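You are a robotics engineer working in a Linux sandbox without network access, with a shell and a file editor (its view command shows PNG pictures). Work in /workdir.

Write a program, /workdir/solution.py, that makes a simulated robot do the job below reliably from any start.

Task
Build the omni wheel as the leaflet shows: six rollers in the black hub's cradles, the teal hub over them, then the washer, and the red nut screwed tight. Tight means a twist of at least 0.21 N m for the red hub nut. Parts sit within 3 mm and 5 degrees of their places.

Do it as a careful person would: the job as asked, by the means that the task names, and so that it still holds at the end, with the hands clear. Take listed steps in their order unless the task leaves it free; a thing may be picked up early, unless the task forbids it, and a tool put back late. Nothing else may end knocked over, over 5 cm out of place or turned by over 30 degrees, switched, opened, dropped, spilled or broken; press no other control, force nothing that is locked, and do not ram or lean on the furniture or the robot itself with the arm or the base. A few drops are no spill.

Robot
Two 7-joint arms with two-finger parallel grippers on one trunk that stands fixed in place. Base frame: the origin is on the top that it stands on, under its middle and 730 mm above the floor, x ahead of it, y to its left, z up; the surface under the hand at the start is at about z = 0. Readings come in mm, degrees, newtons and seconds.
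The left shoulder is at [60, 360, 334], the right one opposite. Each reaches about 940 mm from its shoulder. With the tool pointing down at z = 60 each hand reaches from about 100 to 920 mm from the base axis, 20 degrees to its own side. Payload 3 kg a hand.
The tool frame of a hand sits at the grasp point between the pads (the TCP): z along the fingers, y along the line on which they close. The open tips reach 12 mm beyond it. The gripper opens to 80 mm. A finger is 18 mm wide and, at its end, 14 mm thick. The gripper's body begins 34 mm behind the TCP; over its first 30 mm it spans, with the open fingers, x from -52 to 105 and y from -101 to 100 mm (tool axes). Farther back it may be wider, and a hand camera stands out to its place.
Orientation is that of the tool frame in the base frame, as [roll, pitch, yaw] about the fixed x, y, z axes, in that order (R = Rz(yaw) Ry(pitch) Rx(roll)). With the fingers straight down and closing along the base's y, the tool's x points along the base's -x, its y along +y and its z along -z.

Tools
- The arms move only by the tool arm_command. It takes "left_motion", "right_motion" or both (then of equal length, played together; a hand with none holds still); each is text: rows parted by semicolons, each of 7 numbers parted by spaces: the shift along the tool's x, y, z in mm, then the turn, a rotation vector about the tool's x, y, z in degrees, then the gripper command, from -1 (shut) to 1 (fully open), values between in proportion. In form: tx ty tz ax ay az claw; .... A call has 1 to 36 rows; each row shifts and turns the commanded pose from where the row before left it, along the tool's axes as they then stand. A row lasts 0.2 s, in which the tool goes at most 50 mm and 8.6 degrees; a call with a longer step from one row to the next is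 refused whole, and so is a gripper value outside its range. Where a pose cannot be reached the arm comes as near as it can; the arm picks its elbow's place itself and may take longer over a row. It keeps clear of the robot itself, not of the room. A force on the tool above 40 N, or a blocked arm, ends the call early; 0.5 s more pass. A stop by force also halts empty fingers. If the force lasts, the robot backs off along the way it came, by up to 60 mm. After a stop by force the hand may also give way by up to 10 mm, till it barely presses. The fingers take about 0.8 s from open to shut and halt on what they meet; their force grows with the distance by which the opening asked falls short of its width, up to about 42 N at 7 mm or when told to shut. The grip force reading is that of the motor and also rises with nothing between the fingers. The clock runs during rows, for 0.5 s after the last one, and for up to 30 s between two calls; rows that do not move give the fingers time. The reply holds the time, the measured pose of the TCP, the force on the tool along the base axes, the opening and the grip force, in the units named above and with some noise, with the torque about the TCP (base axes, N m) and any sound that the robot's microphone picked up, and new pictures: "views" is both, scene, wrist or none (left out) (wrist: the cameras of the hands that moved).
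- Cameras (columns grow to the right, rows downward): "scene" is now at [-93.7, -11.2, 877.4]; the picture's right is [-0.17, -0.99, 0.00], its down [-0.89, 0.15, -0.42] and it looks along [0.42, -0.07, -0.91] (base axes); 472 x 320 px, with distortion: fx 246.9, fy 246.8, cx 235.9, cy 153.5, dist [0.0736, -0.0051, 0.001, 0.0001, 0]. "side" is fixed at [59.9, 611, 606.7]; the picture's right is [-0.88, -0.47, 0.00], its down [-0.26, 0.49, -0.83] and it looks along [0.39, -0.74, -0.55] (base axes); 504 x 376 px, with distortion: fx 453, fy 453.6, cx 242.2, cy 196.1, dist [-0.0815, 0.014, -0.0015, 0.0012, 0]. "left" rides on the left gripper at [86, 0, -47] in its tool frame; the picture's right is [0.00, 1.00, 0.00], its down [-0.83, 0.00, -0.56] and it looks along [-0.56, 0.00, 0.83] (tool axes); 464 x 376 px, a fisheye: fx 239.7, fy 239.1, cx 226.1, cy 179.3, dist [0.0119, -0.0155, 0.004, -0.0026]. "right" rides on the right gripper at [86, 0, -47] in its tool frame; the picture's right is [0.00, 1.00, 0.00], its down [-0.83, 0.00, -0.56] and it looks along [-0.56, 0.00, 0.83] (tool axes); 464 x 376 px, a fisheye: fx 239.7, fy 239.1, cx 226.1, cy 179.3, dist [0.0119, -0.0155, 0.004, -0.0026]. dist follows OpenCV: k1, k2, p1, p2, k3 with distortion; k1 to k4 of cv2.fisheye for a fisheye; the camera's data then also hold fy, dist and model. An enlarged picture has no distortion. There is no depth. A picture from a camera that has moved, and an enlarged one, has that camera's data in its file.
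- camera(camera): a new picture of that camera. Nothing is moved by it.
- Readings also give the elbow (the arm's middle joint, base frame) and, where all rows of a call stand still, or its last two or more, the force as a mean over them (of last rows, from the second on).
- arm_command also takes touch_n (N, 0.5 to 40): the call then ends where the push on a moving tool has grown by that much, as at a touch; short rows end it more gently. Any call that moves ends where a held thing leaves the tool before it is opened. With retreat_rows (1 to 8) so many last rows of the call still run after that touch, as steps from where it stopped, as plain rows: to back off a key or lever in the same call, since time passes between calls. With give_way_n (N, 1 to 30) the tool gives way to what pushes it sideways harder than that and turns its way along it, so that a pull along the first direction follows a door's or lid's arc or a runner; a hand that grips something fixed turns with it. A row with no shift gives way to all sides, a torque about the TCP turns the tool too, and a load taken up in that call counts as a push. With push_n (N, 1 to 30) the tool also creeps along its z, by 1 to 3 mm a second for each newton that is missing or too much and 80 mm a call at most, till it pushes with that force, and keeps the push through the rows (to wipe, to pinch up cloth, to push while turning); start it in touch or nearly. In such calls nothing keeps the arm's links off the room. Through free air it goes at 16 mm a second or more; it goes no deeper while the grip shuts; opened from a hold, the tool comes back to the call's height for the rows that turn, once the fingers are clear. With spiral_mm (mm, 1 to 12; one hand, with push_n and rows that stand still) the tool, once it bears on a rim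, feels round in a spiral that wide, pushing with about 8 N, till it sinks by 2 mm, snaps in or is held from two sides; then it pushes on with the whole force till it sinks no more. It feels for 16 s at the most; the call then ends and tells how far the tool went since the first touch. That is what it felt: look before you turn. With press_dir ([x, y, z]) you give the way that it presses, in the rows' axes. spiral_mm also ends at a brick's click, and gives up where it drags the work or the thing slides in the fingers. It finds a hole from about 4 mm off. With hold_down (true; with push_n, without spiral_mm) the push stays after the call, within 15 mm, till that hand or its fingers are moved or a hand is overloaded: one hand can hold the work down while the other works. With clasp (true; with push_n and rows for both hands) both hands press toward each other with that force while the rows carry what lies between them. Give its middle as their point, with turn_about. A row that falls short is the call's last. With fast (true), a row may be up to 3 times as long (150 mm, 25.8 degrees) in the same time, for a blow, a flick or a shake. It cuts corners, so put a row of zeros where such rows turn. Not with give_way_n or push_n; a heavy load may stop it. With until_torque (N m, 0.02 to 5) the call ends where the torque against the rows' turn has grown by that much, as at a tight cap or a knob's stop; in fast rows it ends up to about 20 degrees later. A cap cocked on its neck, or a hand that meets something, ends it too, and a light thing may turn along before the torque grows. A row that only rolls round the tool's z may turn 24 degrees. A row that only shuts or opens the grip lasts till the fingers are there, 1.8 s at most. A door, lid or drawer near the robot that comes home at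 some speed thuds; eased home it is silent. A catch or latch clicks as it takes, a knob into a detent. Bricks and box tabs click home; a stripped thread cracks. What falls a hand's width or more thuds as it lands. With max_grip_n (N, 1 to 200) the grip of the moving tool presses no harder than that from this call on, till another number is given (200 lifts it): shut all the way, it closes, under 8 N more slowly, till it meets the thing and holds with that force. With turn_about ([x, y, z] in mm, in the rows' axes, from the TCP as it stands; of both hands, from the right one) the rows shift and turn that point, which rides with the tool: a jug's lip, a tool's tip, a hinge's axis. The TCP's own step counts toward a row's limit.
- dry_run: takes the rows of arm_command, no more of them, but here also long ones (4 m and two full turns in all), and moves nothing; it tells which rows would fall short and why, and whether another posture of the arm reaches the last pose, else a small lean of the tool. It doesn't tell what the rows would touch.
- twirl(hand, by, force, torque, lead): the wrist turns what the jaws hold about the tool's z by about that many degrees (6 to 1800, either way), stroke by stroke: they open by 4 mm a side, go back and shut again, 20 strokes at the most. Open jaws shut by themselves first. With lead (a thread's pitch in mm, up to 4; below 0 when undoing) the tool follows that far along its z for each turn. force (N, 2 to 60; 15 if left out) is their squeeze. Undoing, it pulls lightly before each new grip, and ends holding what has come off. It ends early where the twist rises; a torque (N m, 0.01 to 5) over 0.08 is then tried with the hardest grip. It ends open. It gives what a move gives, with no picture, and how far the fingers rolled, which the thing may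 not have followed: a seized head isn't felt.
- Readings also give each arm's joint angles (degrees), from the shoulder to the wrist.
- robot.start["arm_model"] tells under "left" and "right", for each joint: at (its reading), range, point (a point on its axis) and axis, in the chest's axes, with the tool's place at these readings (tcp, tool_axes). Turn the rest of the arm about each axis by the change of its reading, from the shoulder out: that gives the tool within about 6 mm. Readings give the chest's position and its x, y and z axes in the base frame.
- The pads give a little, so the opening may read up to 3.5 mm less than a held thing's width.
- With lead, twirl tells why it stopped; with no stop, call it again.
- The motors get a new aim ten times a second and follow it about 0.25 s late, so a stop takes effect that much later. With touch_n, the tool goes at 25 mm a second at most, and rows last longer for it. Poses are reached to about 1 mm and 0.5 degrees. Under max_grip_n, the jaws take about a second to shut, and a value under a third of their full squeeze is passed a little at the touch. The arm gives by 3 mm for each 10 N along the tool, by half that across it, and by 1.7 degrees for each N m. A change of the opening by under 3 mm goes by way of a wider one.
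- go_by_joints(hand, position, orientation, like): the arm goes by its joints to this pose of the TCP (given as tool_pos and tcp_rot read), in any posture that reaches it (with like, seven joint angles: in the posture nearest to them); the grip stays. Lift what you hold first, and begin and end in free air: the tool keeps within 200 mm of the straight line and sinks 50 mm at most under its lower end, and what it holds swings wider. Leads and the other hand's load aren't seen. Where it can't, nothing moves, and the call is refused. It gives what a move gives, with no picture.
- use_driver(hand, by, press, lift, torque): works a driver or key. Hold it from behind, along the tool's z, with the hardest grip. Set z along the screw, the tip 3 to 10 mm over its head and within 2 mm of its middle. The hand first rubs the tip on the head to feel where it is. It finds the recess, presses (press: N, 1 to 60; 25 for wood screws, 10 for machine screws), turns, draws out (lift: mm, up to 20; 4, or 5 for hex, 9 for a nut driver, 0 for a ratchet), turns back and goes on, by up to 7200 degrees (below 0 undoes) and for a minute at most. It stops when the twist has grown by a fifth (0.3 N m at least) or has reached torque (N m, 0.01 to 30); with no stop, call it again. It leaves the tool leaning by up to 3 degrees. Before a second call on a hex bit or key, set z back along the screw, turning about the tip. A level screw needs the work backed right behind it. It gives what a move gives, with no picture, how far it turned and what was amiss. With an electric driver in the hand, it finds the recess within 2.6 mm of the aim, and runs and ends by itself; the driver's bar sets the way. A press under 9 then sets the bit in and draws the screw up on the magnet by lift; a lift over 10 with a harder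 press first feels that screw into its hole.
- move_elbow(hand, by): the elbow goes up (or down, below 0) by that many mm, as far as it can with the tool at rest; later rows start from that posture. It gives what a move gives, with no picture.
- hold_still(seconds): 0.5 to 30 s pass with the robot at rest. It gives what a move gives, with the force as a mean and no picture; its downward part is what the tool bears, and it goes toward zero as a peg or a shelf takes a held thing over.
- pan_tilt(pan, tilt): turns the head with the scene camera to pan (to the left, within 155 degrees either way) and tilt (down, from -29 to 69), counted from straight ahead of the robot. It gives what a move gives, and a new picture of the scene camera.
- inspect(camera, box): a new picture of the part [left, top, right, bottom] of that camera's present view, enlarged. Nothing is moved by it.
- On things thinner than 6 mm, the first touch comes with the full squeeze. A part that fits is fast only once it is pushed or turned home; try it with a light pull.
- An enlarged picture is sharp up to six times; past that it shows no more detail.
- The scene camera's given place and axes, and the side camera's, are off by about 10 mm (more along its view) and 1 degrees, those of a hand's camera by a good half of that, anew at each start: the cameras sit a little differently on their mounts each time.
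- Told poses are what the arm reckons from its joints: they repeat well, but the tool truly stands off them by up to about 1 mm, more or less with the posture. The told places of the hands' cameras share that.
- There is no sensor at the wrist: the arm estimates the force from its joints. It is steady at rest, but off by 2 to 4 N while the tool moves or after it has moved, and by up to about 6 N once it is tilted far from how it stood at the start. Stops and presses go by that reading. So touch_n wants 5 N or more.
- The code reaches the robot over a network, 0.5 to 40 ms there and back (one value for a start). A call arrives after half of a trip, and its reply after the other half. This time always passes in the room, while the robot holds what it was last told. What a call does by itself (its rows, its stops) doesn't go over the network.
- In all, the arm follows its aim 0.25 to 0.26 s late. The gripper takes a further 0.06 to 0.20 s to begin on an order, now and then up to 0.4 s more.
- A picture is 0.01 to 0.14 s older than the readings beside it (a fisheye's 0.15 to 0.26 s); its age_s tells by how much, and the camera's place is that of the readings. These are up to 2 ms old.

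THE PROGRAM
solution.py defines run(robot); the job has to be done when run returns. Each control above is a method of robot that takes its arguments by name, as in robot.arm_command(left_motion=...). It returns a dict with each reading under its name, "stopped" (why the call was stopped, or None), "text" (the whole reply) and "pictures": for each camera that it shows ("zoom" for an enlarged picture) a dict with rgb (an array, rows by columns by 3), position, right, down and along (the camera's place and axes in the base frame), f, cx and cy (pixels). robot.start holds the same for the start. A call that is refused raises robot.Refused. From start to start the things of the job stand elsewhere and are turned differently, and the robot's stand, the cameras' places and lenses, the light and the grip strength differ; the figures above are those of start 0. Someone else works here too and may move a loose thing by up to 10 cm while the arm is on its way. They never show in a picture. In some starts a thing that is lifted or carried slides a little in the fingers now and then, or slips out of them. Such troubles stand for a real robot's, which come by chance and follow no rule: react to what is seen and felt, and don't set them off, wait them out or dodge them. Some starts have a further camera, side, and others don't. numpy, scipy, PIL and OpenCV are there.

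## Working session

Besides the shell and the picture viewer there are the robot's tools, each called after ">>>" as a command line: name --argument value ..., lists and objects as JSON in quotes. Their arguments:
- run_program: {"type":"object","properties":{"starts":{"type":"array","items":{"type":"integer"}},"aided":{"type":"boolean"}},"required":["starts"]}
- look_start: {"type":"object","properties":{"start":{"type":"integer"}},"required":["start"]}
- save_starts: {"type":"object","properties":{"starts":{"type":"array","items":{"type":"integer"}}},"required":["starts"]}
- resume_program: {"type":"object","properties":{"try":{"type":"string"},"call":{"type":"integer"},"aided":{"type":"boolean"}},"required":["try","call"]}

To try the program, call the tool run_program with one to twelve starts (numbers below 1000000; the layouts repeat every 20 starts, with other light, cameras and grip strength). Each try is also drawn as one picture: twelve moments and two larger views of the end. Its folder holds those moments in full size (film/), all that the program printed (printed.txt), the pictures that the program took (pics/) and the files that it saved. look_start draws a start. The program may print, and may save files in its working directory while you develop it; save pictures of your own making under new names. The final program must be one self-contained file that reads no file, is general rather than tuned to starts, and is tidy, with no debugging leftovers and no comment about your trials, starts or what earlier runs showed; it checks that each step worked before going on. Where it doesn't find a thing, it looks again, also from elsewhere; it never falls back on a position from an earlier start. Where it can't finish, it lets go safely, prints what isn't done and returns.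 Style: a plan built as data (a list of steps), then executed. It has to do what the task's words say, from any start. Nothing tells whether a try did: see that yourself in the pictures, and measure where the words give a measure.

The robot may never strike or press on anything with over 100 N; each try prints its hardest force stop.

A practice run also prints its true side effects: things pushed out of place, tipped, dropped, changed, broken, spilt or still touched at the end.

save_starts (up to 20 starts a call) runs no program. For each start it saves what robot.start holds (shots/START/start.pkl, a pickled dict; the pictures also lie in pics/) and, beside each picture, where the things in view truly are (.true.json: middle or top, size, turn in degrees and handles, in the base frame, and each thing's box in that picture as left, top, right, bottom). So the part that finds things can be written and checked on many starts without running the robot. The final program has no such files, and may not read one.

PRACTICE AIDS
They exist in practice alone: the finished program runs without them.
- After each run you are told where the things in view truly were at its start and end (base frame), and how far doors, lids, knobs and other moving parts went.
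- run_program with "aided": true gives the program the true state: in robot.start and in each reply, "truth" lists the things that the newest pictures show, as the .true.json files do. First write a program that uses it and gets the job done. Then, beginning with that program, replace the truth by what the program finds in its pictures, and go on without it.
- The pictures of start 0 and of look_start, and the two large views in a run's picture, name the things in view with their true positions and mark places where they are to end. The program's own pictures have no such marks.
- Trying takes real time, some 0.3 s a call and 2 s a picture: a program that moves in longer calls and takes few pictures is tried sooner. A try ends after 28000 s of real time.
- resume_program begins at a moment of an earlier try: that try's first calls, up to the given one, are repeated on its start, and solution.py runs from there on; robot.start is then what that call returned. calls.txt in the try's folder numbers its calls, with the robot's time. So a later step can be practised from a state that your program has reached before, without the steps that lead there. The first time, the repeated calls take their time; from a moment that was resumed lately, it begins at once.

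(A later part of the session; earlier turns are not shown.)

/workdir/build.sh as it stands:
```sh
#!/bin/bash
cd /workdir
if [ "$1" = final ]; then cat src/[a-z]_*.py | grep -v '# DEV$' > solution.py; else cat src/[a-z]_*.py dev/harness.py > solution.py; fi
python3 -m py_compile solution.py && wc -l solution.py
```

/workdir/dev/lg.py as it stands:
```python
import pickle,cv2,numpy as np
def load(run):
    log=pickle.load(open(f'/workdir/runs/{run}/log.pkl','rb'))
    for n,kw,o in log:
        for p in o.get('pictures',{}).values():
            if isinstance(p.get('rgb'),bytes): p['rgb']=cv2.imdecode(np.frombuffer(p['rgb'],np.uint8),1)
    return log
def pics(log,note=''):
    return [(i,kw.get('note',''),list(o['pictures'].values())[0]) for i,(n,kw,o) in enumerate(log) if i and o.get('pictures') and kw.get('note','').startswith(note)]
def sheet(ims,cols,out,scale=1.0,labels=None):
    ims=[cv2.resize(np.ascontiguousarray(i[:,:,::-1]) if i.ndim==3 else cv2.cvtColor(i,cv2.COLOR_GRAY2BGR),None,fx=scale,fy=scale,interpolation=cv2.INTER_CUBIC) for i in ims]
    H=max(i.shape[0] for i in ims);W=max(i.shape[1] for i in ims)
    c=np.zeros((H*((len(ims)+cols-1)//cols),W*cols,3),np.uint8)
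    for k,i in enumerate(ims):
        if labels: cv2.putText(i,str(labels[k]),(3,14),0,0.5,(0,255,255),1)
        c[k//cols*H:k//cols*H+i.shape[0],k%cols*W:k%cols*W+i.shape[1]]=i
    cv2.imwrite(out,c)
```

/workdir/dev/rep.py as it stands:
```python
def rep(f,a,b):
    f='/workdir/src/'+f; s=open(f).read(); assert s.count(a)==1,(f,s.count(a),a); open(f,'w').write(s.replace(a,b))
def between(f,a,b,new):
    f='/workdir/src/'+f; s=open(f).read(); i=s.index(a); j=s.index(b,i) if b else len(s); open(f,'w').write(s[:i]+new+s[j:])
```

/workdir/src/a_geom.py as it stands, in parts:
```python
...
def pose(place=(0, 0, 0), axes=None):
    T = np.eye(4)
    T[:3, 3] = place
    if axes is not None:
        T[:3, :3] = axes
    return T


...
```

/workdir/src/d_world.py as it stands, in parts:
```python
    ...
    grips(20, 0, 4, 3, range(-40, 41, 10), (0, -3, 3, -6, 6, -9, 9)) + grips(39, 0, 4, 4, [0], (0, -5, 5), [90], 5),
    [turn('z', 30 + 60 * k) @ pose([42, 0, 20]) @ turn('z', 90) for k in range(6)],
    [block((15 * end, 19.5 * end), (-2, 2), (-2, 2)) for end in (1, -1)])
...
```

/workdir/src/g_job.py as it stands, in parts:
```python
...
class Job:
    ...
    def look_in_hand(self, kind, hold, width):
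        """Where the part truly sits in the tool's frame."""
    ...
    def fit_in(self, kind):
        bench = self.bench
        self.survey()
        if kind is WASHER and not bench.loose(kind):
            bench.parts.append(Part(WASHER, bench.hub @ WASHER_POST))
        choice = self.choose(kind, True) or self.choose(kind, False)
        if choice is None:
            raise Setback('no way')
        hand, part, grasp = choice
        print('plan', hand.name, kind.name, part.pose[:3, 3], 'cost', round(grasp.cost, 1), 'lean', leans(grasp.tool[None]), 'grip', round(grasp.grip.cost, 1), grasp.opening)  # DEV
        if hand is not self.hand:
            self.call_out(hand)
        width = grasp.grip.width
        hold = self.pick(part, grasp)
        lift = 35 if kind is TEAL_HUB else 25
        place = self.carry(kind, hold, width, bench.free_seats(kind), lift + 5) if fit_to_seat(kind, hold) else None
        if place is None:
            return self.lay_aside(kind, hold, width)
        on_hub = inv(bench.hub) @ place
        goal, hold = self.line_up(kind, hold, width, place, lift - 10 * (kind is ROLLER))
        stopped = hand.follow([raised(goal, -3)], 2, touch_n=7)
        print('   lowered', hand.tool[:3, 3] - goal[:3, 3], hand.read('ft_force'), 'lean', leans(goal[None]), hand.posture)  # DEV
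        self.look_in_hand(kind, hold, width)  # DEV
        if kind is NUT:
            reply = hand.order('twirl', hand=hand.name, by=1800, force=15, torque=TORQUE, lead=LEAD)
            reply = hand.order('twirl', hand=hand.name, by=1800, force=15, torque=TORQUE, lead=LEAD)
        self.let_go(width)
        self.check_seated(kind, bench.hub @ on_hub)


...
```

>>> run_program --starts '[19]' --aided true

```text
start 19: the program ran to its end; ended at 198 s after 138 calls; force stops 0; side effects: omni roller2 is still touched; picture: runs/013_start19/film.png
truly, at the start (base frame, mm): orange roller middle [459.0, 30.0, 10.0], turned 108.0 degrees; orange roller middle [203.0, 221.0, 10.0], turned -51.0 degrees; orange roller middle [240.0, 305.0, 18.0], turned -139.0 degrees; orange roller middle [200.0, -34.0, 10.0], turned 25.0 degrees; orange roller middle [469.0, 320.0, 10.0], turned -156.0 degrees; orange roller middle [403.0, 239.0, 18.0], turned -157.0 degrees; teal upper hub middle [238.0, -136.0, 16.0], turned 161.0 degrees; steel hub washer middle [368.0, -165.0, 19.0], turned -90.0 degrees; red hub nut middle [411.0, -62.0, 15.0], turned -116.0 degrees; leaflet middle [587.0, 64.0, 133.0], turned -89.0 degrees; orange club t-shirt middle [586.0, -350.0, 39.0], its own corners (two of the hem, then the upper outer ends) [[667.0, -354.0, 6.0], [591.0, -372.0, 5.0], [570.0, -251.0, 5.0], [647.0, -423.0, 7.0]], the middle of its top edge [494.0, -297.0, 6.0], 17% lying open; gray shirt tote middle [595.0, -340.0, 43.0], turned 90.0 degrees; black lower hub middle [328.0, 80.0, 31.0], turned -90.0 degrees; omni wheel kit board middle [320.0, 80.0, 12.0], turned -90.0 degrees
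truly, at the end (base frame, mm): orange roller middle [459.0, 30.0, 10.0], turned 108.0 degrees; orange roller middle [203.0, 221.0, 10.0], turned -51.0 degrees; orange roller middle [292.0, 102.0, 19.0], turned -120.0 degrees; orange roller middle [328.0, 38.0, 19.0], turned 0.0 degrees; orange roller middle [469.0, 320.0, 10.0], turned -156.0 degrees; orange roller middle [403.0, 239.0, 18.0], turned -157.0 degrees; teal upper hub middle [238.0, -136.0, 16.0], turned 161.0 degrees; steel hub washer middle [368.0, -165.0, 19.0], turned -90.0 degrees; red hub nut middle [411.0, -62.0, 15.0], turned -116.0 degrees; omni wheel kit board middle [320.0, 80.0, 12.0], turned -90.0 degrees; black lower hub middle [328.0, 80.0, 31.0], turned -90.0 degrees; leaflet middle [587.0, 64.0, 133.0], turned -89.0 degrees
4.9 tilt -3.9 share 1.00 | err [ 0.1 -0.  -0.3] true yaw 25.0 tilt 4 z [-1.0, 21.0]
   gripped 18.4 16.5 posture [ 50.3  24.1  16.2 144.8  -7.3  20.1  97.7]
   [68] held roller [205.1 -38.8  49.2] yaw 25.5 tilt -3.3 share 0.98 | err [ 0.1 -0.8  0.2] true yaw 26.0 tilt 4 z [38.0, 60.0] in hand [-0.19 -0.43  8.31] axis [-57.3   0.3  -0.5]
   ring [-0.06  0.26 -0.14]
   [72] held roller [329.2  38.6  49.4] yaw 0.1 tilt 0.2 share 0.89 | err [ 0.2 -0.4  0.4] true yaw 0.0 tilt 2 z [39.0, 59.0] in hand [-0.23  0.29  9.19] axis [-57.3   0.3  -0.6]
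   [78] arm_command stopped: stopped in row 11 (left hand): touch
   lowered [-0.79 -0.06 -1.14] [1.0, 1.0, 1.1] lean [7.4] [ 39.3  21.4   8.8 145.6 -22.7  20.5  68.9]
   [79] held roller [327.5  37.9  18.9] yaw -0.3 tilt 0.3 share 0.60 | err [ 0.5 -0.1 -0.1] true yaw 0.0 tilt 1 z [9.0, 29.0] in hand [0.01 0.37 8.98] axis [-57.3   0.3  -0.9]
   [82] seated roller [327.6  37.9  19. ] yaw -0.2 tilt 0.4 share 0.87 | err [ 0.6 -0.1  0. ] true yaw 0.0 tilt 0 z [9.0, 29.0]
   misfit (np.float64(1.3439198000584454), 0.4007496048959155) [ -0.91 -42.05  19.01] 42.06108306751315
[87] survey t=120 cpu=16: 8 parts, 1 seated
plan right roller [240.45 304.88  18.  ] cost 2.3 lean [13.63] grip 1.0 30
right mount [ 5.41 -1.58  3.61] [-0.06  0.13  0.84] hub [327.41  79.41   8.  ] 0.41176313527197095 yaw 9.371698470299031e-05
leaflet [584.64  60.82   0.  ] 0.0006609497018763075 bulky [(array([ 583. , -343. ,   47.5]), array([130. , 190. ,  47.5]))]
   [118] close roller [240.2 305.2  17.4] yaw 40.7 tilt -3.7 share 1.00 | err [ 0.2  0.2 -0.6] true yaw -139.0 tilt 4 z [7.0, 29.0]
   gripped 18.3 16.5 posture [  43.4   63.1   39.2   79.5  -29.2   58.9 -135.1]
   [127] held roller [248.3 308.3  55.9] yaw 40.7 tilt -4.1 share 0.98 | err [-0.7 -0.7 -0.1] true yaw -139.0 tilt 4 z [45.0, 68.0] in hand [-0.2  -0.29 10.01] axis [56.5 -0.3 -9.3]
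   ring [0.01 0.37 0.27]
   [131] held roller [291.8 100.9  49.8] yaw 60.3 tilt -0.4 share 0.96 | err [-1.2 -0.1 -0.2] true yaw -120.0 tilt 13 z [38.0, 62.0] in hand [-0.11 -0.48 10.39] axis [56.6 -0.4 -8.7]
   [137] arm_command stopped: stopped in row 11 (right hand): touch
   lowered [ 0.32  0.25 -2.08] [-1.7, 0.6, 1.6] lean [12.2] [  26.6   38.8   36.9  122.1  -46.6   45.  -141.3]
   [138] held roller [291.7 101.4  18.9] yaw 60.5 tilt -0.3 share 0.57 | err [-0.3 -0.6 -0.1] true yaw -120.0 tilt 14 z [7.0, 31.0] in hand [ 0.23 -0.29  9.67] axis [56.7 -0.6 -8.3]
SETBACK the roller is not seen in the fingers
```

```bash
cd /workdir && cat > /tmp/e.py <<'EOF'
import sys; sys.path.insert(0,'/workdir/dev')
from rep import *
rep('g_job.py',"""        self.look_in_hand(kind, hold, width)  # DEV
""","")
rep('d_world.py',"pose([42, 0, 20])","pose([42, 0, 19])")
EOF
python3 /tmp/e.py && ./build.sh
```

```text
1493 solution.py
```

>>> run_program --starts '[19]' --aided true

```text
start 19: the program ran to its end; ended at 457 s after 312 calls; force stops 0; side effects: none; picture: runs/014_start19/film.png
truly, at the start (base frame, mm): orange roller middle [459.0, 30.0, 10.0], turned 108.0 degrees; orange roller middle [203.0, 221.0, 10.0], turned -51.0 degrees; orange roller middle [240.0, 305.0, 18.0], turned -139.0 degrees; orange roller middle [200.0, -34.0, 10.0], turned 25.0 degrees; orange roller middle [469.0, 320.0, 10.0], turned -156.0 degrees; orange roller middle [403.0, 239.0, 18.0], turned -157.0 degrees; teal upper hub middle [238.0, -136.0, 16.0], turned 161.0 degrees; steel hub washer middle [368.0, -165.0, 19.0], turned -90.0 degrees; red hub nut middle [411.0, -62.0, 15.0], turned -116.0 degrees; leaflet middle [587.0, 64.0, 133.0], turned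 -89.0 degrees; orange club t-shirt middle [586.0, -350.0, 39.0], its own corners (two of the hem, then the upper outer ends) [[667.0, -354.0, 6.0], [591.0, -372.0, 5.0], [570.0, -251.0, 5.0], [647.0, -423.0, 7.0]], the middle of its top edge [494.0, -297.0, 6.0], 17% lying open; gray shirt tote middle [595.0, -340.0, 43.0], turned 90.0 degrees; black lower hub middle [328.0, 80.0, 31.0], turned -90.0 degrees; omni wheel kit board middle [320.0, 80.0, 12.0], turned -90.0 degrees
truly, at the end (base frame, mm): orange roller middle [292.0, 59.0, 19.0], turned 120.0 degrees; orange roller middle [365.0, 101.0, 19.0], turned -60.0 degrees; orange roller middle [292.0, 101.0, 19.0], turned -120.0 degrees; orange roller middle [328.0, 38.0, 19.0], turned 0.0 degrees; orange roller middle [364.0, 59.0, 19.0], turned -120.0 degrees; orange roller middle [328.0, 122.0, 19.0], turned -180.0 degrees; teal upper hub middle [238.0, -136.0, 16.0], turned 159.0 degrees; steel hub washer middle [368.0, -165.0, 19.0], turned -90.0 degrees; red hub nut middle [411.0, -62.0, 15.0], turned -116.0 degrees; black lower hub middle [328.0, 80.0, 31.0], turned -90.0 degrees; omni wheel kit board middle [320.0, 80.0, 12.0], turned -90.0 degrees; leaflet middle [587.0, 64.0, 133.0], turned -89.0 degrees; orange club t-shirt middle [586.0, -350.0, 39.0], its own corners (two of the hem, then the upper outer ends) [[667.0, -354.0, 6.0], [591.0, -372.0, 5.0], [570.0, -251.0, 5.0], [647.0, -423.0, 7.0]], the middle of its top edge [494.0, -297.0, 6.0], 17% lying open; gray shirt tote middle [595.0, -340.0, 43.0], turned 90.0 degrees
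2.21235621144508
[243] survey t=354 cpu=26: 8 parts, 5 seated
plan right roller [458.24  28.94  10.03] cost 5.4 lean [3.74] grip 5.0 49
   [247] close roller [458.2  29.4   9.9] yaw -71.7 tilt 3.8 share 1.00 | err [-0.8 -0.6 -0.1] true yaw 108.0 tilt 4 z [-1.0, 21.0]
   gripped 38.2 16.2 posture [ 42.1  34.7   2.3 121.7 -10.   25.9  34.4]
   [256] held roller [457.8  31.7  49.3] yaw -71.6 tilt 3.0 share 1.00 | err [-0.2 -0.3  0.3] true yaw 108.0 tilt 3 z [39.0, 60.0] in hand [-0.62 -0.04  8.09] axis [  0.2 -57.3   0.6]
   [259] held roller [247.8  14.5  52.8] yaw -60.5 tilt 0.1 share 0.86 | err [-0.2 -0.5  0.8] true yaw 119.0 tilt 2 z [42.0, 63.0] in hand [-0.62 -0.33  8.  ] axis [  0.1 -57.3   0.7]
   seen roller [247.2  13.8  18. ] yaw -60.3 tilt 0.0 | err [ 0.2 -1.2 -0. ] true yaw 119.0 tilt 4 z [7.0, 29.0]
[268] survey t=391 cpu=29: 8 parts, 5 seated
plan right roller [247.23  13.84  17.98] cost 0.6 lean [0.] grip 0.0 30
   [272] close roller [246.3  14.9  17.9] yaw -61.0 tilt 3.8 share 1.00 | err [-0.7 -0.1 -0.1] true yaw 119.0 tilt 4 z [7.0, 29.0]
   gripped 18.4 16.1 posture [ 56.5  21.3   2.9 148.5 -36.5  11.  -24.1]
   [281] held roller [241.9  15.6  57.7] yaw -61.4 tilt 4.0 share 1.00 | err [-0.1 -0.4  0.7] true yaw 119.0 tilt 8 z [45.0, 70.0] in hand [0.18 0.07 7.77] axis [57.3  0.4  0. ]
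   ring [-0.01  0.23  0.35]
   [285] held roller [291.   58.8  49. ] yaw -60.5 tilt -0.7 share 0.90 | err [ 0.  -0.2  0. ] true yaw 120.0 tilt 12 z [38.0, 61.0] in hand [0.28 0.06 7.84] axis [57.3  0.4  0.4]
   [288] arm_command stopped: stopped in row 10 (right hand): touch
   lowered [ 0.55 -0.31 -0.48] [-0.3, 0.0, 1.5] lean [9.52] [ 57.5  26.1  -1.3 141.1 -40.1   5.8 -24.1]
   [291] seated roller [291.7  58.7  19.3] yaw -60.2 tilt 0.0 share 0.86 | err [-0.3 -0.3  0.3] true yaw 120.0 tilt 0 z [9.0, 29.0]
   misfit (np.float64(0.7197861052593514), 0.07549694296574286) [-35.71 -21.08  19.28] 41.47224857348511
[296] survey t=428 cpu=30: 8 parts, 6 seated
plan left teal hub [ 237.14 -136.86   15.66] cost 0.0 lean [0.41] grip 0.0 40
   [304] close teal hub [ 238.5 -136.3   15.5] yaw 11.1 tilt 0.1 share 0.78 | err [ 0.5 -0.3 -0.5] true yaw 161.0 tilt 0 z [8.0, 23.0]
   gripped 31.2 16.4 posture [ 59.3  30.5   9.3 129.5 -12.7  20.9  90.2]
   [312] arm_command stopped: stopped in row 6 (left hand): the held thing left the tool
SETBACK the left hand did not arrive (stopped in row 6 (left hand): the held thing left the tool; the commanded pose is now the measured one)
```

```bash
cd /workdir && cat runs/014_start19/printed.txt | cut -c1-260
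```

```text
left mount [-1.28 -2.44  0.96] [ 0.23 -0.21 -0.54] hub [328.62  79.68   8.  ] 0.7898399759886271 yaw -0.16258167448667418
leaflet [589.59  63.64   0.  ] 0.7928362462352923 bulky [(array([ 581.5, -343. ,   47.5]), array([127.5, 190. ,  47.5]))]
   seen teal hub [ 237.1 -136.9   15.7] yaw 11.2 tilt 0.4 | err [-0.9 -0.9 -0.3] true yaw 161.0 tilt 0 z [8.0, 23.0]
   seen nut [410.4 -62.5  16. ] yaw 121.1 tilt 10.8 | err [-0.6 -0.5  1. ] true yaw -116.0 tilt 0 z [8.0, 21.0]
   seen roller [403.6 237.9  18. ] yaw 22.1 tilt 4.8 | err [ 0.6 -1.1  0. ] true yaw -157.0 tilt 4 z [7.0, 29.0]
   seen roller [469.  318.3  10.2] yaw -156.8 tilt -6.1 | err [ 0.  -1.7  0.2] true yaw -156.0 tilt 4 z [-1.0, 21.0]
   seen roller [458.2  28.9  10. ] yaw -71.7 tilt 3.7 | err [-0.8 -1.1  0. ] true yaw 108.0 tilt 4 z [-1.0, 21.0]
   seen roller [199.3 -34.1  10.1] yaw 25.3 tilt -3.7 | err [-0.7 -0.1  0.1] true yaw 25.0 tilt 4 z [-1.0, 21.0]
   seen roller [202.8 220.8  10.2] yaw 128.8 tilt 4.1 | err [-0.2 -0.2  0.2] true yaw -51.0 tilt 90 z [-1.0, 21.0]
   seen roller [240.6 304.7  18. ] yaw 40.4 tilt -3.5 | err [ 0.6 -0.3  0. ] true yaw -139.0 tilt 4 z [7.0, 29.0]
[38] survey t=47 cpu=8: 8 parts, 0 seated
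plan left roller [469.01 318.33  10.19] cost 3.6 lean [10.08] grip 0.0 30
   [42] close roller [470.5 319.6   9.9] yaw -156.0 tilt -3.9 share 1.00 | err [ 1.5 -0.4 -0.1] true yaw -156.0 tilt 4 z [-1.0, 21.0]
   gripped 18.4 16.3 posture [ -13.7   24.2   10.6  154.1  -26.    -4.7 -134.2]
   [51] held roller [466.1 323.6  49.2] yaw -155.8 tilt -4.1 share 0.95 | err [ 1.1 -0.4  0.2] true yaw -156.0 tilt 4 z [38.0, 60.0] in hand [5.96 0.38 7.92] axis [-57.3  -0.2   0.2]
   ring [ 0.05 -0.11  0.28]
   [55] held roller [364.7  58.2  49.2] yaw -120.6 tilt 0.3 share 1.00 | err [ 0.7 -0.8  0.2] true yaw -121.0 tilt 14 z [37.0, 61.0] in hand [5.56 0.8  8.2 ] axis [-57.3  -0.1   0. ]
   [61] arm_command stopped: stopped in row 11 (left hand): touch
   lowered [-0.17 -0.09 -0.31] [0.2, 0.9, 0.6] lean [7.77] [ 28.8  23.   13.7 143.4 -10.1  22.1 -68.1]
   [64] seated roller [364.1  59.   19.3] yaw -120.2 tilt 0.0 share 0.88 | err [1.1 0.  0.3] true yaw -120.0 tilt 0 z [9.0, 29.0]
   misfit (np.float64(1.0834867975950588), 0.06820162513401898) [ 35.49 -20.43  19.26] 40.94967864835567
[69] survey t=95 cpu=10: 8 parts, 1 seated
plan left roller [199.27 -34.1   10.07] cost 1.9 lean [8.81] grip 0.0 25
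   [73] close roller [200.2 -34.1   9.8] yaw 24.9 tilt -3.9 share 1.00 | err [ 0.2 -0.1 -0.2] true yaw 25.0 tilt 4 z [-1.0, 21.0]
   gripped 18.8 16.9 posture [ 51.1  24.1  15.6 144.9  -5.6  19.9  96. ]
   [82] held roller [205.2 -38.1  49.1] yaw 25.1 tilt -3.8 share 0.98 | err [ 1.2 -0.1  0.1] true yaw 25.0 tilt 4 z [38.0, 60.0] in hand [-0.91 -0.12  7.77] axis [-57.3   0.1  -0.4]
   ring [ 0.26  0.24 -0.32]
   [86] held roller [328.8  38.3  49.2] yaw -0.1 tilt 0.4 share 0.74 | err [ 0.8 -0.7  0.2] true yaw 0.0 tilt 2 z [39.0, 59.0] in hand [-0.72  0.03  7.89] axis [-57.3   0.1  -0.7]
   [92] arm_command stopped: stopped in row 10 (left hand): touch
   lowered [ 0.02 -0.25  0.07] [-1.4, 0.2, 0.3] lean [6.08] [ 39.5  21.5   8.3 146.2 -20.4  18.6  67. ]
   [95] seated roller [328.7  38.1  18.5] yaw 0.1 tilt 0.1 share 0.86 | err [ 0.7  0.1 -0.5] true yaw 0.0 tilt 0 z [9.0, 29.0]
   misfit (np.float64(0.5654763126396869), 0.32196171367540827) [ -0.13 -41.75  18.51] 41.74572683475969
[100] survey t=137 cpu=13: 8 parts, 2 seated
plan right roller [240.58 304.72  18.02] cost 2.4 lean [14.11] grip 1.0 30
right mount [ 5.57 -1.35  3.53] [-0.03  0.07  0.99] hub [327.31  79.48   8.  ] 0.7636250827877114 yaw -0.3133718962260175
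leaflet [588.11  60.79   0.  ] 0.9519863956690919 bulky [(array([ 581.5, -343. ,   47.5]), array([127.5, 190. ,  47.5]))]
   [130] close roller [240.1 304.5  17.9] yaw 40.6 tilt -4.5 share 1.00 | err [ 0.1 -0.5 -0.1] true yaw -139.0 tilt 4 z [7.0, 29.0]
   gripped 18.3 16.6 posture [61.1 55.9 14.8 78.9 -1.9 57.  30.9]
   [139] held roller [250.  309.2  55.8] yaw 40.8 tilt -4.2 share 1.00 | err [ 0.  -0.8 -0.2] true yaw -139.0 tilt 4 z [45.0, 67.0] in hand [-0.5  -0.08  9.7 ] axis [-56.3   0.  -10.4]
   ring [ 0.58  0.26 -0.38]
   [143] held roller [290.7 100.9  48.9] yaw 59.4 tilt -0.2 share 1.00 | err [-0.3 -0.1 -0.1] true yaw -120.0 tilt 12 z [37.0, 60.0] in hand [-0.64  0.04  9.71] axis [-56.3  -0.  -10.4]
   [149] arm_command stopped: stopped in row 9 (right hand): touch
   lowered [0.53 0.21 0.13] [-1.5, -0.2, 1.6] lean [14.01] [ 56.5  31.8   8.  123.  -20.5  38.6  22.3]
   [152] seated roller [292.3 100.6  19.1] yaw 59.7 tilt -0.1 share 0.88 | err [ 0.3 -0.4  0.1] true yaw -120.0 tilt 9 z [8.0, 30.0]
   misfit (np.float64(0.7423635952358546), 0.10145201315561175) [-35.72  20.64  19.06] 41.260625751111725
[157] survey t=221 cpu=20: 8 parts, 3 seated
plan right roller [202.75 220.76  10.15] cost 2.7 lean [9.9] grip 1.0 30
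   [161] close roller [202.4 220.9   9.8] yaw 128.8 tilt 3.7 share 1.00 | err [-0.6 -0.1 -0.2] true yaw -51.0 tilt 90 z [-1.0, 21.0]
   gripped 18.4 16.2 posture [ 59.3  40.4  17.4 113.1 -42.1  31.9 -18.8]
   [170] held roller [194.8 220.6  48.4] yaw 129.0 tilt 3.9 share 1.00 | err [-0.2 -0.4 -0.6] true yaw -51.0 tilt 89 z [38.0, 60.0] in hand [-0.33 -0.09 10.16] axis [-56.4  -0.  -10.1]
   ring [-0.19  0.38  0.58]
   [174] held roller [364.7 100.7  48.8] yaw 119.8 tilt 0.1 share 1.00 | err [-0.3 -0.3 -0.2] true yaw -60.0 tilt 74 z [37.0, 61.0] in hand [-0.01 -0.15  9.99] axis [-56.4  -0.1 -10.3]
   [180] arm_command stopped: stopped in row 11 (right hand): touch
   lowered [ 0.39 -0.02 -0.89] [-1.2, -0.3, 2.2] lean [14.19] [ 36.5  38.8  21.3 112.7 -25.2  47.2 -45.5]
   [183] seated roller [364.6 100.7  18.7] yaw 119.5 tilt 0.1 share 0.89 | err [-0.4 -0.3 -0.3] true yaw -60.0 tilt 60 z [6.0, 32.0]
   misfit (np.float64(0.5244820448459947), 0.18978953332529017) [36.79 20.82 18.73] 42.27107778454142
[188] survey t=264 cpu=21: 8 parts, 4 seated
plan right roller [403.56 237.93  18.02] cost 3.5 lean [4.81] grip 3.0 30
   [192] close roller [403.1 238.6  18. ] yaw 22.3 tilt 4.3 share 1.00 | err [ 0.1 -0.4 -0. ] true yaw -157.0 tilt 4 z [7.0, 29.0]
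   gripped 18.8 16.6 posture [  35.4   54.9   29.    90.2  -40.4   41.9 -118.9]
   [201] held roller [399.4 237.5  57.8] yaw 22.3 tilt 3.6 share 0.98 | err [-1.6 -0.5 -0.2] true yaw -158.0 tilt 5 z [47.0, 70.0] in hand [-9.7  -0.46  7.63] axis [57.3  0.2  0.9]
   [204] held roller [247.9  15.2  53.3] yaw 29.5 tilt 0.1 share 1.00 | err [-1.1  0.2  0.3] true yaw -150.0 tilt 2 z [43.0, 63.0] in hand [-9.33 -0.16  7.22] axis [57.3  0.2  0.6]
   seen roller [247.3  14.6  18. ] yaw 29.7 tilt 0.0 | err [ 0.3 -0.4 -0. ] true yaw -150.0 tilt 4 z [7.0, 29.0]
[213] survey t=308 cpu=25: 8 parts, 4 seated
plan right roller [247.34  14.56  17.98] cost 0.5 lean [0.] grip 0.0 30
   [217] close roller [246.2  14.6  18.3] yaw 29.5 tilt 3.8 share 1.00 | err [-0.8 -0.4  0.3] true yaw -150.0 tilt 4 z [7.0, 29.0]
   gripped 18.3 16.0 posture [  49.7   21.8    7.1  149.6  -38.7    6.7 -115.1]
   [226] held roller [243.5  12.9  58.2] yaw 29.9 tilt 3.8 share 0.98 | err [-0.5 -0.1  0.2] true yaw -150.0 tilt 4 z [47.0, 69.0] in hand [ 0.13 -0.23  8.06] axis [57.3 -0.2  0. ]
   ring [-0.11 -0.71  0.67]
   [230] held roller [328.1 122.2  49.5] yaw -0.5 tilt 0.1 share 0.92 | err [ 0.1 -0.8  0.5] true yaw 180.0 tilt 10 z [38.0, 61.0] in hand [0.38 0.06 8.1 ] axis [57.3 -0.   0.1]
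   [235] arm_command stopped: stopped in row 11 (right hand): touch
   lowered [-0.13  0.92 -0.34] [-1.0, 0.2, 0.8] lean [9.33] [  47.5   35.4   13.8  117.8  -21.3   37.6 -102.6]
   [238] seated roller [327.8 121.6  19.3] yaw 0.1 tilt 0.0 share 0.86 | err [-0.2 -0.4  0.3] true yaw -180.0 tilt 0 z [9.0, 29.0]
   misfit (np.float64(0.3330402086350594), 0.46266258878530836) [ 0.   42.21 19.26] 42.21235621144508
[243] survey t=354 cpu=26: 8 parts, 5 seated
plan right roller [458.24  28.94  10.03] cost 5.4 lean [3.74] grip 5.0 49
   [247] close roller [458.2  29.4   9.9] yaw -71.7 tilt 3.8 share 1.00 | err [-0.8 -0.6 -0.1] true yaw 108.0 tilt 4 z [-1.0, 21.0]
   gripped 38.2 16.2 posture [ 42.1  34.7   2.3 121.7 -10.   25.9  34.4]
   [256] held roller [457.8  31.7  49.3] yaw -71.6 tilt 3.0 share 1.00 | err [-0.2 -0.3  0.3] true yaw 108.0 tilt 3 z [39.0, 60.0] in hand [-0.62 -0.04  8.09] axis [  0.2 -57.3   0.6]
   [259] held roller [247.8  14.5  52.8] yaw -60.5 tilt 0.1 share 0.86 | err [-0.2 -0.5  0.8] true yaw 119.0 tilt 2 z [42.0, 63.0] in hand [-0.62 -0.33  8.  ] axis [  0.1 -57.3   0.7]
   seen roller [247.2  13.8  18. ] yaw -60.3 tilt 0.0 | err [ 0.2 -1.2 -0. ] true yaw 119.0 tilt 4 z [7.0, 29.0]
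[268] survey t=391 cpu=29: 8 parts, 5 seated
plan right roller [247.23  13.84  17.98] cost 0.6 lean [0.] grip 0.0 30
   [272] close roller [246.3  14.9  17.9] yaw -61.0 tilt 3.8 share 1.00 | err [-0.7 -0.1 -0.1] true yaw 119.0 tilt 4 z [7.0, 29.0]
   gripped 18.4 16.1 posture [ 56.5  21.3   2.9 148.5 -36.5  11.  -24.1]
   [281] held roller [241.9  15.6  57.7] yaw -61.4 tilt 4.0 share 1.00 | err [-0.1 -0.4  0.7] true yaw 119.0 tilt 8 z [45.0, 70.0] in hand [0.18 0.07 7.77] axis [57.3  0.4  0. ]
   ring [-0.01  0.23  0.35]
   [285] held roller [291.   58.8  49. ] yaw -60.5 tilt -0.7 share 0.90 | err [ 0.  -0.2  0. ] true yaw 120.0 tilt 12 z [38.0, 61.0] in hand [0.28 0.06 7.84] axis [57.3  0.4  0.4]
   [288] arm_command stopped: stopped in row 10 (right hand): touch
   lowered [ 0.55 -0.31 -0.48] [-0.3, 0.0, 1.5] lean [9.52] [ 57.5  26.1  -1.3 141.1 -40.1   5.8 -24.1]
   [291] seated roller [291.7  58.7  19.3] yaw -60.2 tilt 0.0 share 0.86 | err [-0.3 -0.3  0.3] true yaw 120.0 tilt 0 z [9.0, 29.0]
   misfit (np.float64(0.7197861052593514), 0.07549694296574286) [-35.71 -21.08  19.28] 41.47224857348511
[296] survey t=428 cpu=30: 8 parts, 6 seated
plan left teal hub [ 237.14 -136.86   15.66] cost 0.0 lean [0.41] grip 0.0 40
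   [304] close teal hub [ 238.5 -136.3   15.5] yaw 11.1 tilt 0.1 share 0.78 | err [ 0.5 -0.3 -0.5] true yaw 161.0 tilt 0 z [8.0, 23.0]
   gripped 31.2 16.4 posture [ 59.3  30.5   9.3 129.5 -12.7  20.9  90.2]
   [312] arm_command stopped: stopped in row 6 (left hand): the held thing left the tool
SETBACK the left hand did not arrive (stopped in row 6 (left hand): the held thing left the tool; the commanded pose is now the measured one)
```

```bash
cd /workdir && tail -22 runs/014_start19/calls.txt | cut -c1-220; ls runs/014_start19/pics | tail -8; python3 - <<'EOF'
import sys; sys.path.insert(0,'dev')
from lg import *
log=load('014_start19')
for i in range(300,len(log)):
    n,kw,o=log[i]
    print(i,n,o.get('left_tool_pos'),o.get('left_tcp_rot'),o.get('left_opening'),o.get('left_grasp_force'),o.get('left_ft_force'),o.get('stopped'))
P=pics(log)
sheet([p['rgb'] for i,_,p in P[-2:]],2,'/tmp/a.png',1.5)
EOF
```

```text
291 421.1 s inspect
292 421.3 s dry_run
293 426.2 s arm_command
294 427.2 s go_by_joints
295 428.1 s arm_command
296 428.1 s camera
297 432.4 s go_by_joints
298 433.3 s arm_command
299 436.7 s go_by_joints
300 437.7 s arm_command
301 439.2 s arm_command
302 439.3 s dry_run
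303 444.4 s arm_command
304 444.4 s inspect
305 446.7 s arm_command
306 447.8 s arm_command
307 449.0 s arm_command
308 450.1 s arm_command
309 451.2 s arm_command
310 453.4 s arm_command
311 455.3 s arm_command
312 457.4 s arm_command
324_zoom.json
324_zoom.png
330_zoom.json
330_zoom.png
335_right.json
335_right.png
344_zoom.json
344_zoom.png
300 arm_command [402.5, 109.5, 350.0] [180.0, -25.8, 179.8] 24.8 0.1 [-0.4, 3.2, 1.6] None
301 arm_command [402.5, 109.5, 350.0] [180.0, -25.8, 179.8] 39.8 0.1 [0.2, 3.1, 1.5] None
302 dry_run None None None None None None
303 arm_command [237.5, -137.6, 68.8] [-179.8, -0.7, -168.5] 39.8 0.0 [0.4, 0.4, 0.0] None
304 inspect None None None None None None
305 arm_command [238.3, -135.7, 50.0] [179.9, 0.2, -169.0] 39.8 0.0 [-1.1, -0.5, 1.5] None
306 arm_command [238.1, -136.3, 50.2] [-179.6, 0.1, -169.0] 39.8 0.0 [0.4, -0.3, -0.3] None
307 arm_command [238.3, -136.6, 50.3] [179.8, -0.3, -169.0] 39.8 0.0 [1.5, -1.8, -0.3] None
308 arm_command [238.7, -136.4, 49.9] [179.9, 0.2, -168.5] 39.8 0.0 [-0.5, -0.8, -0.2] None
309 arm_command [238.4, -135.7, 49.8] [-179.6, 0.1, -169.0] 39.8 0.2 [0.2, -1.3, -1.2] None
310 arm_command [238.8, -136.3, 27.9] [179.9, -0.2, -169.0] 39.8 0.0 [-0.3, 0.8, 2.8] None
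311 arm_command [238.8, -136.3, 27.9] [179.9, -0.2, -169.0] 31.2 16.4 [0.2, 0.9, 1.7] None
312 arm_command [238.6, -136.3, 68.2] [180.0, -0.1, -169.0] 0.0 0.0 [0.5, 0.4, 0.0] stopped in row 6 (left hand): the held thing left the tool; the commanded pose is now the measured one
```

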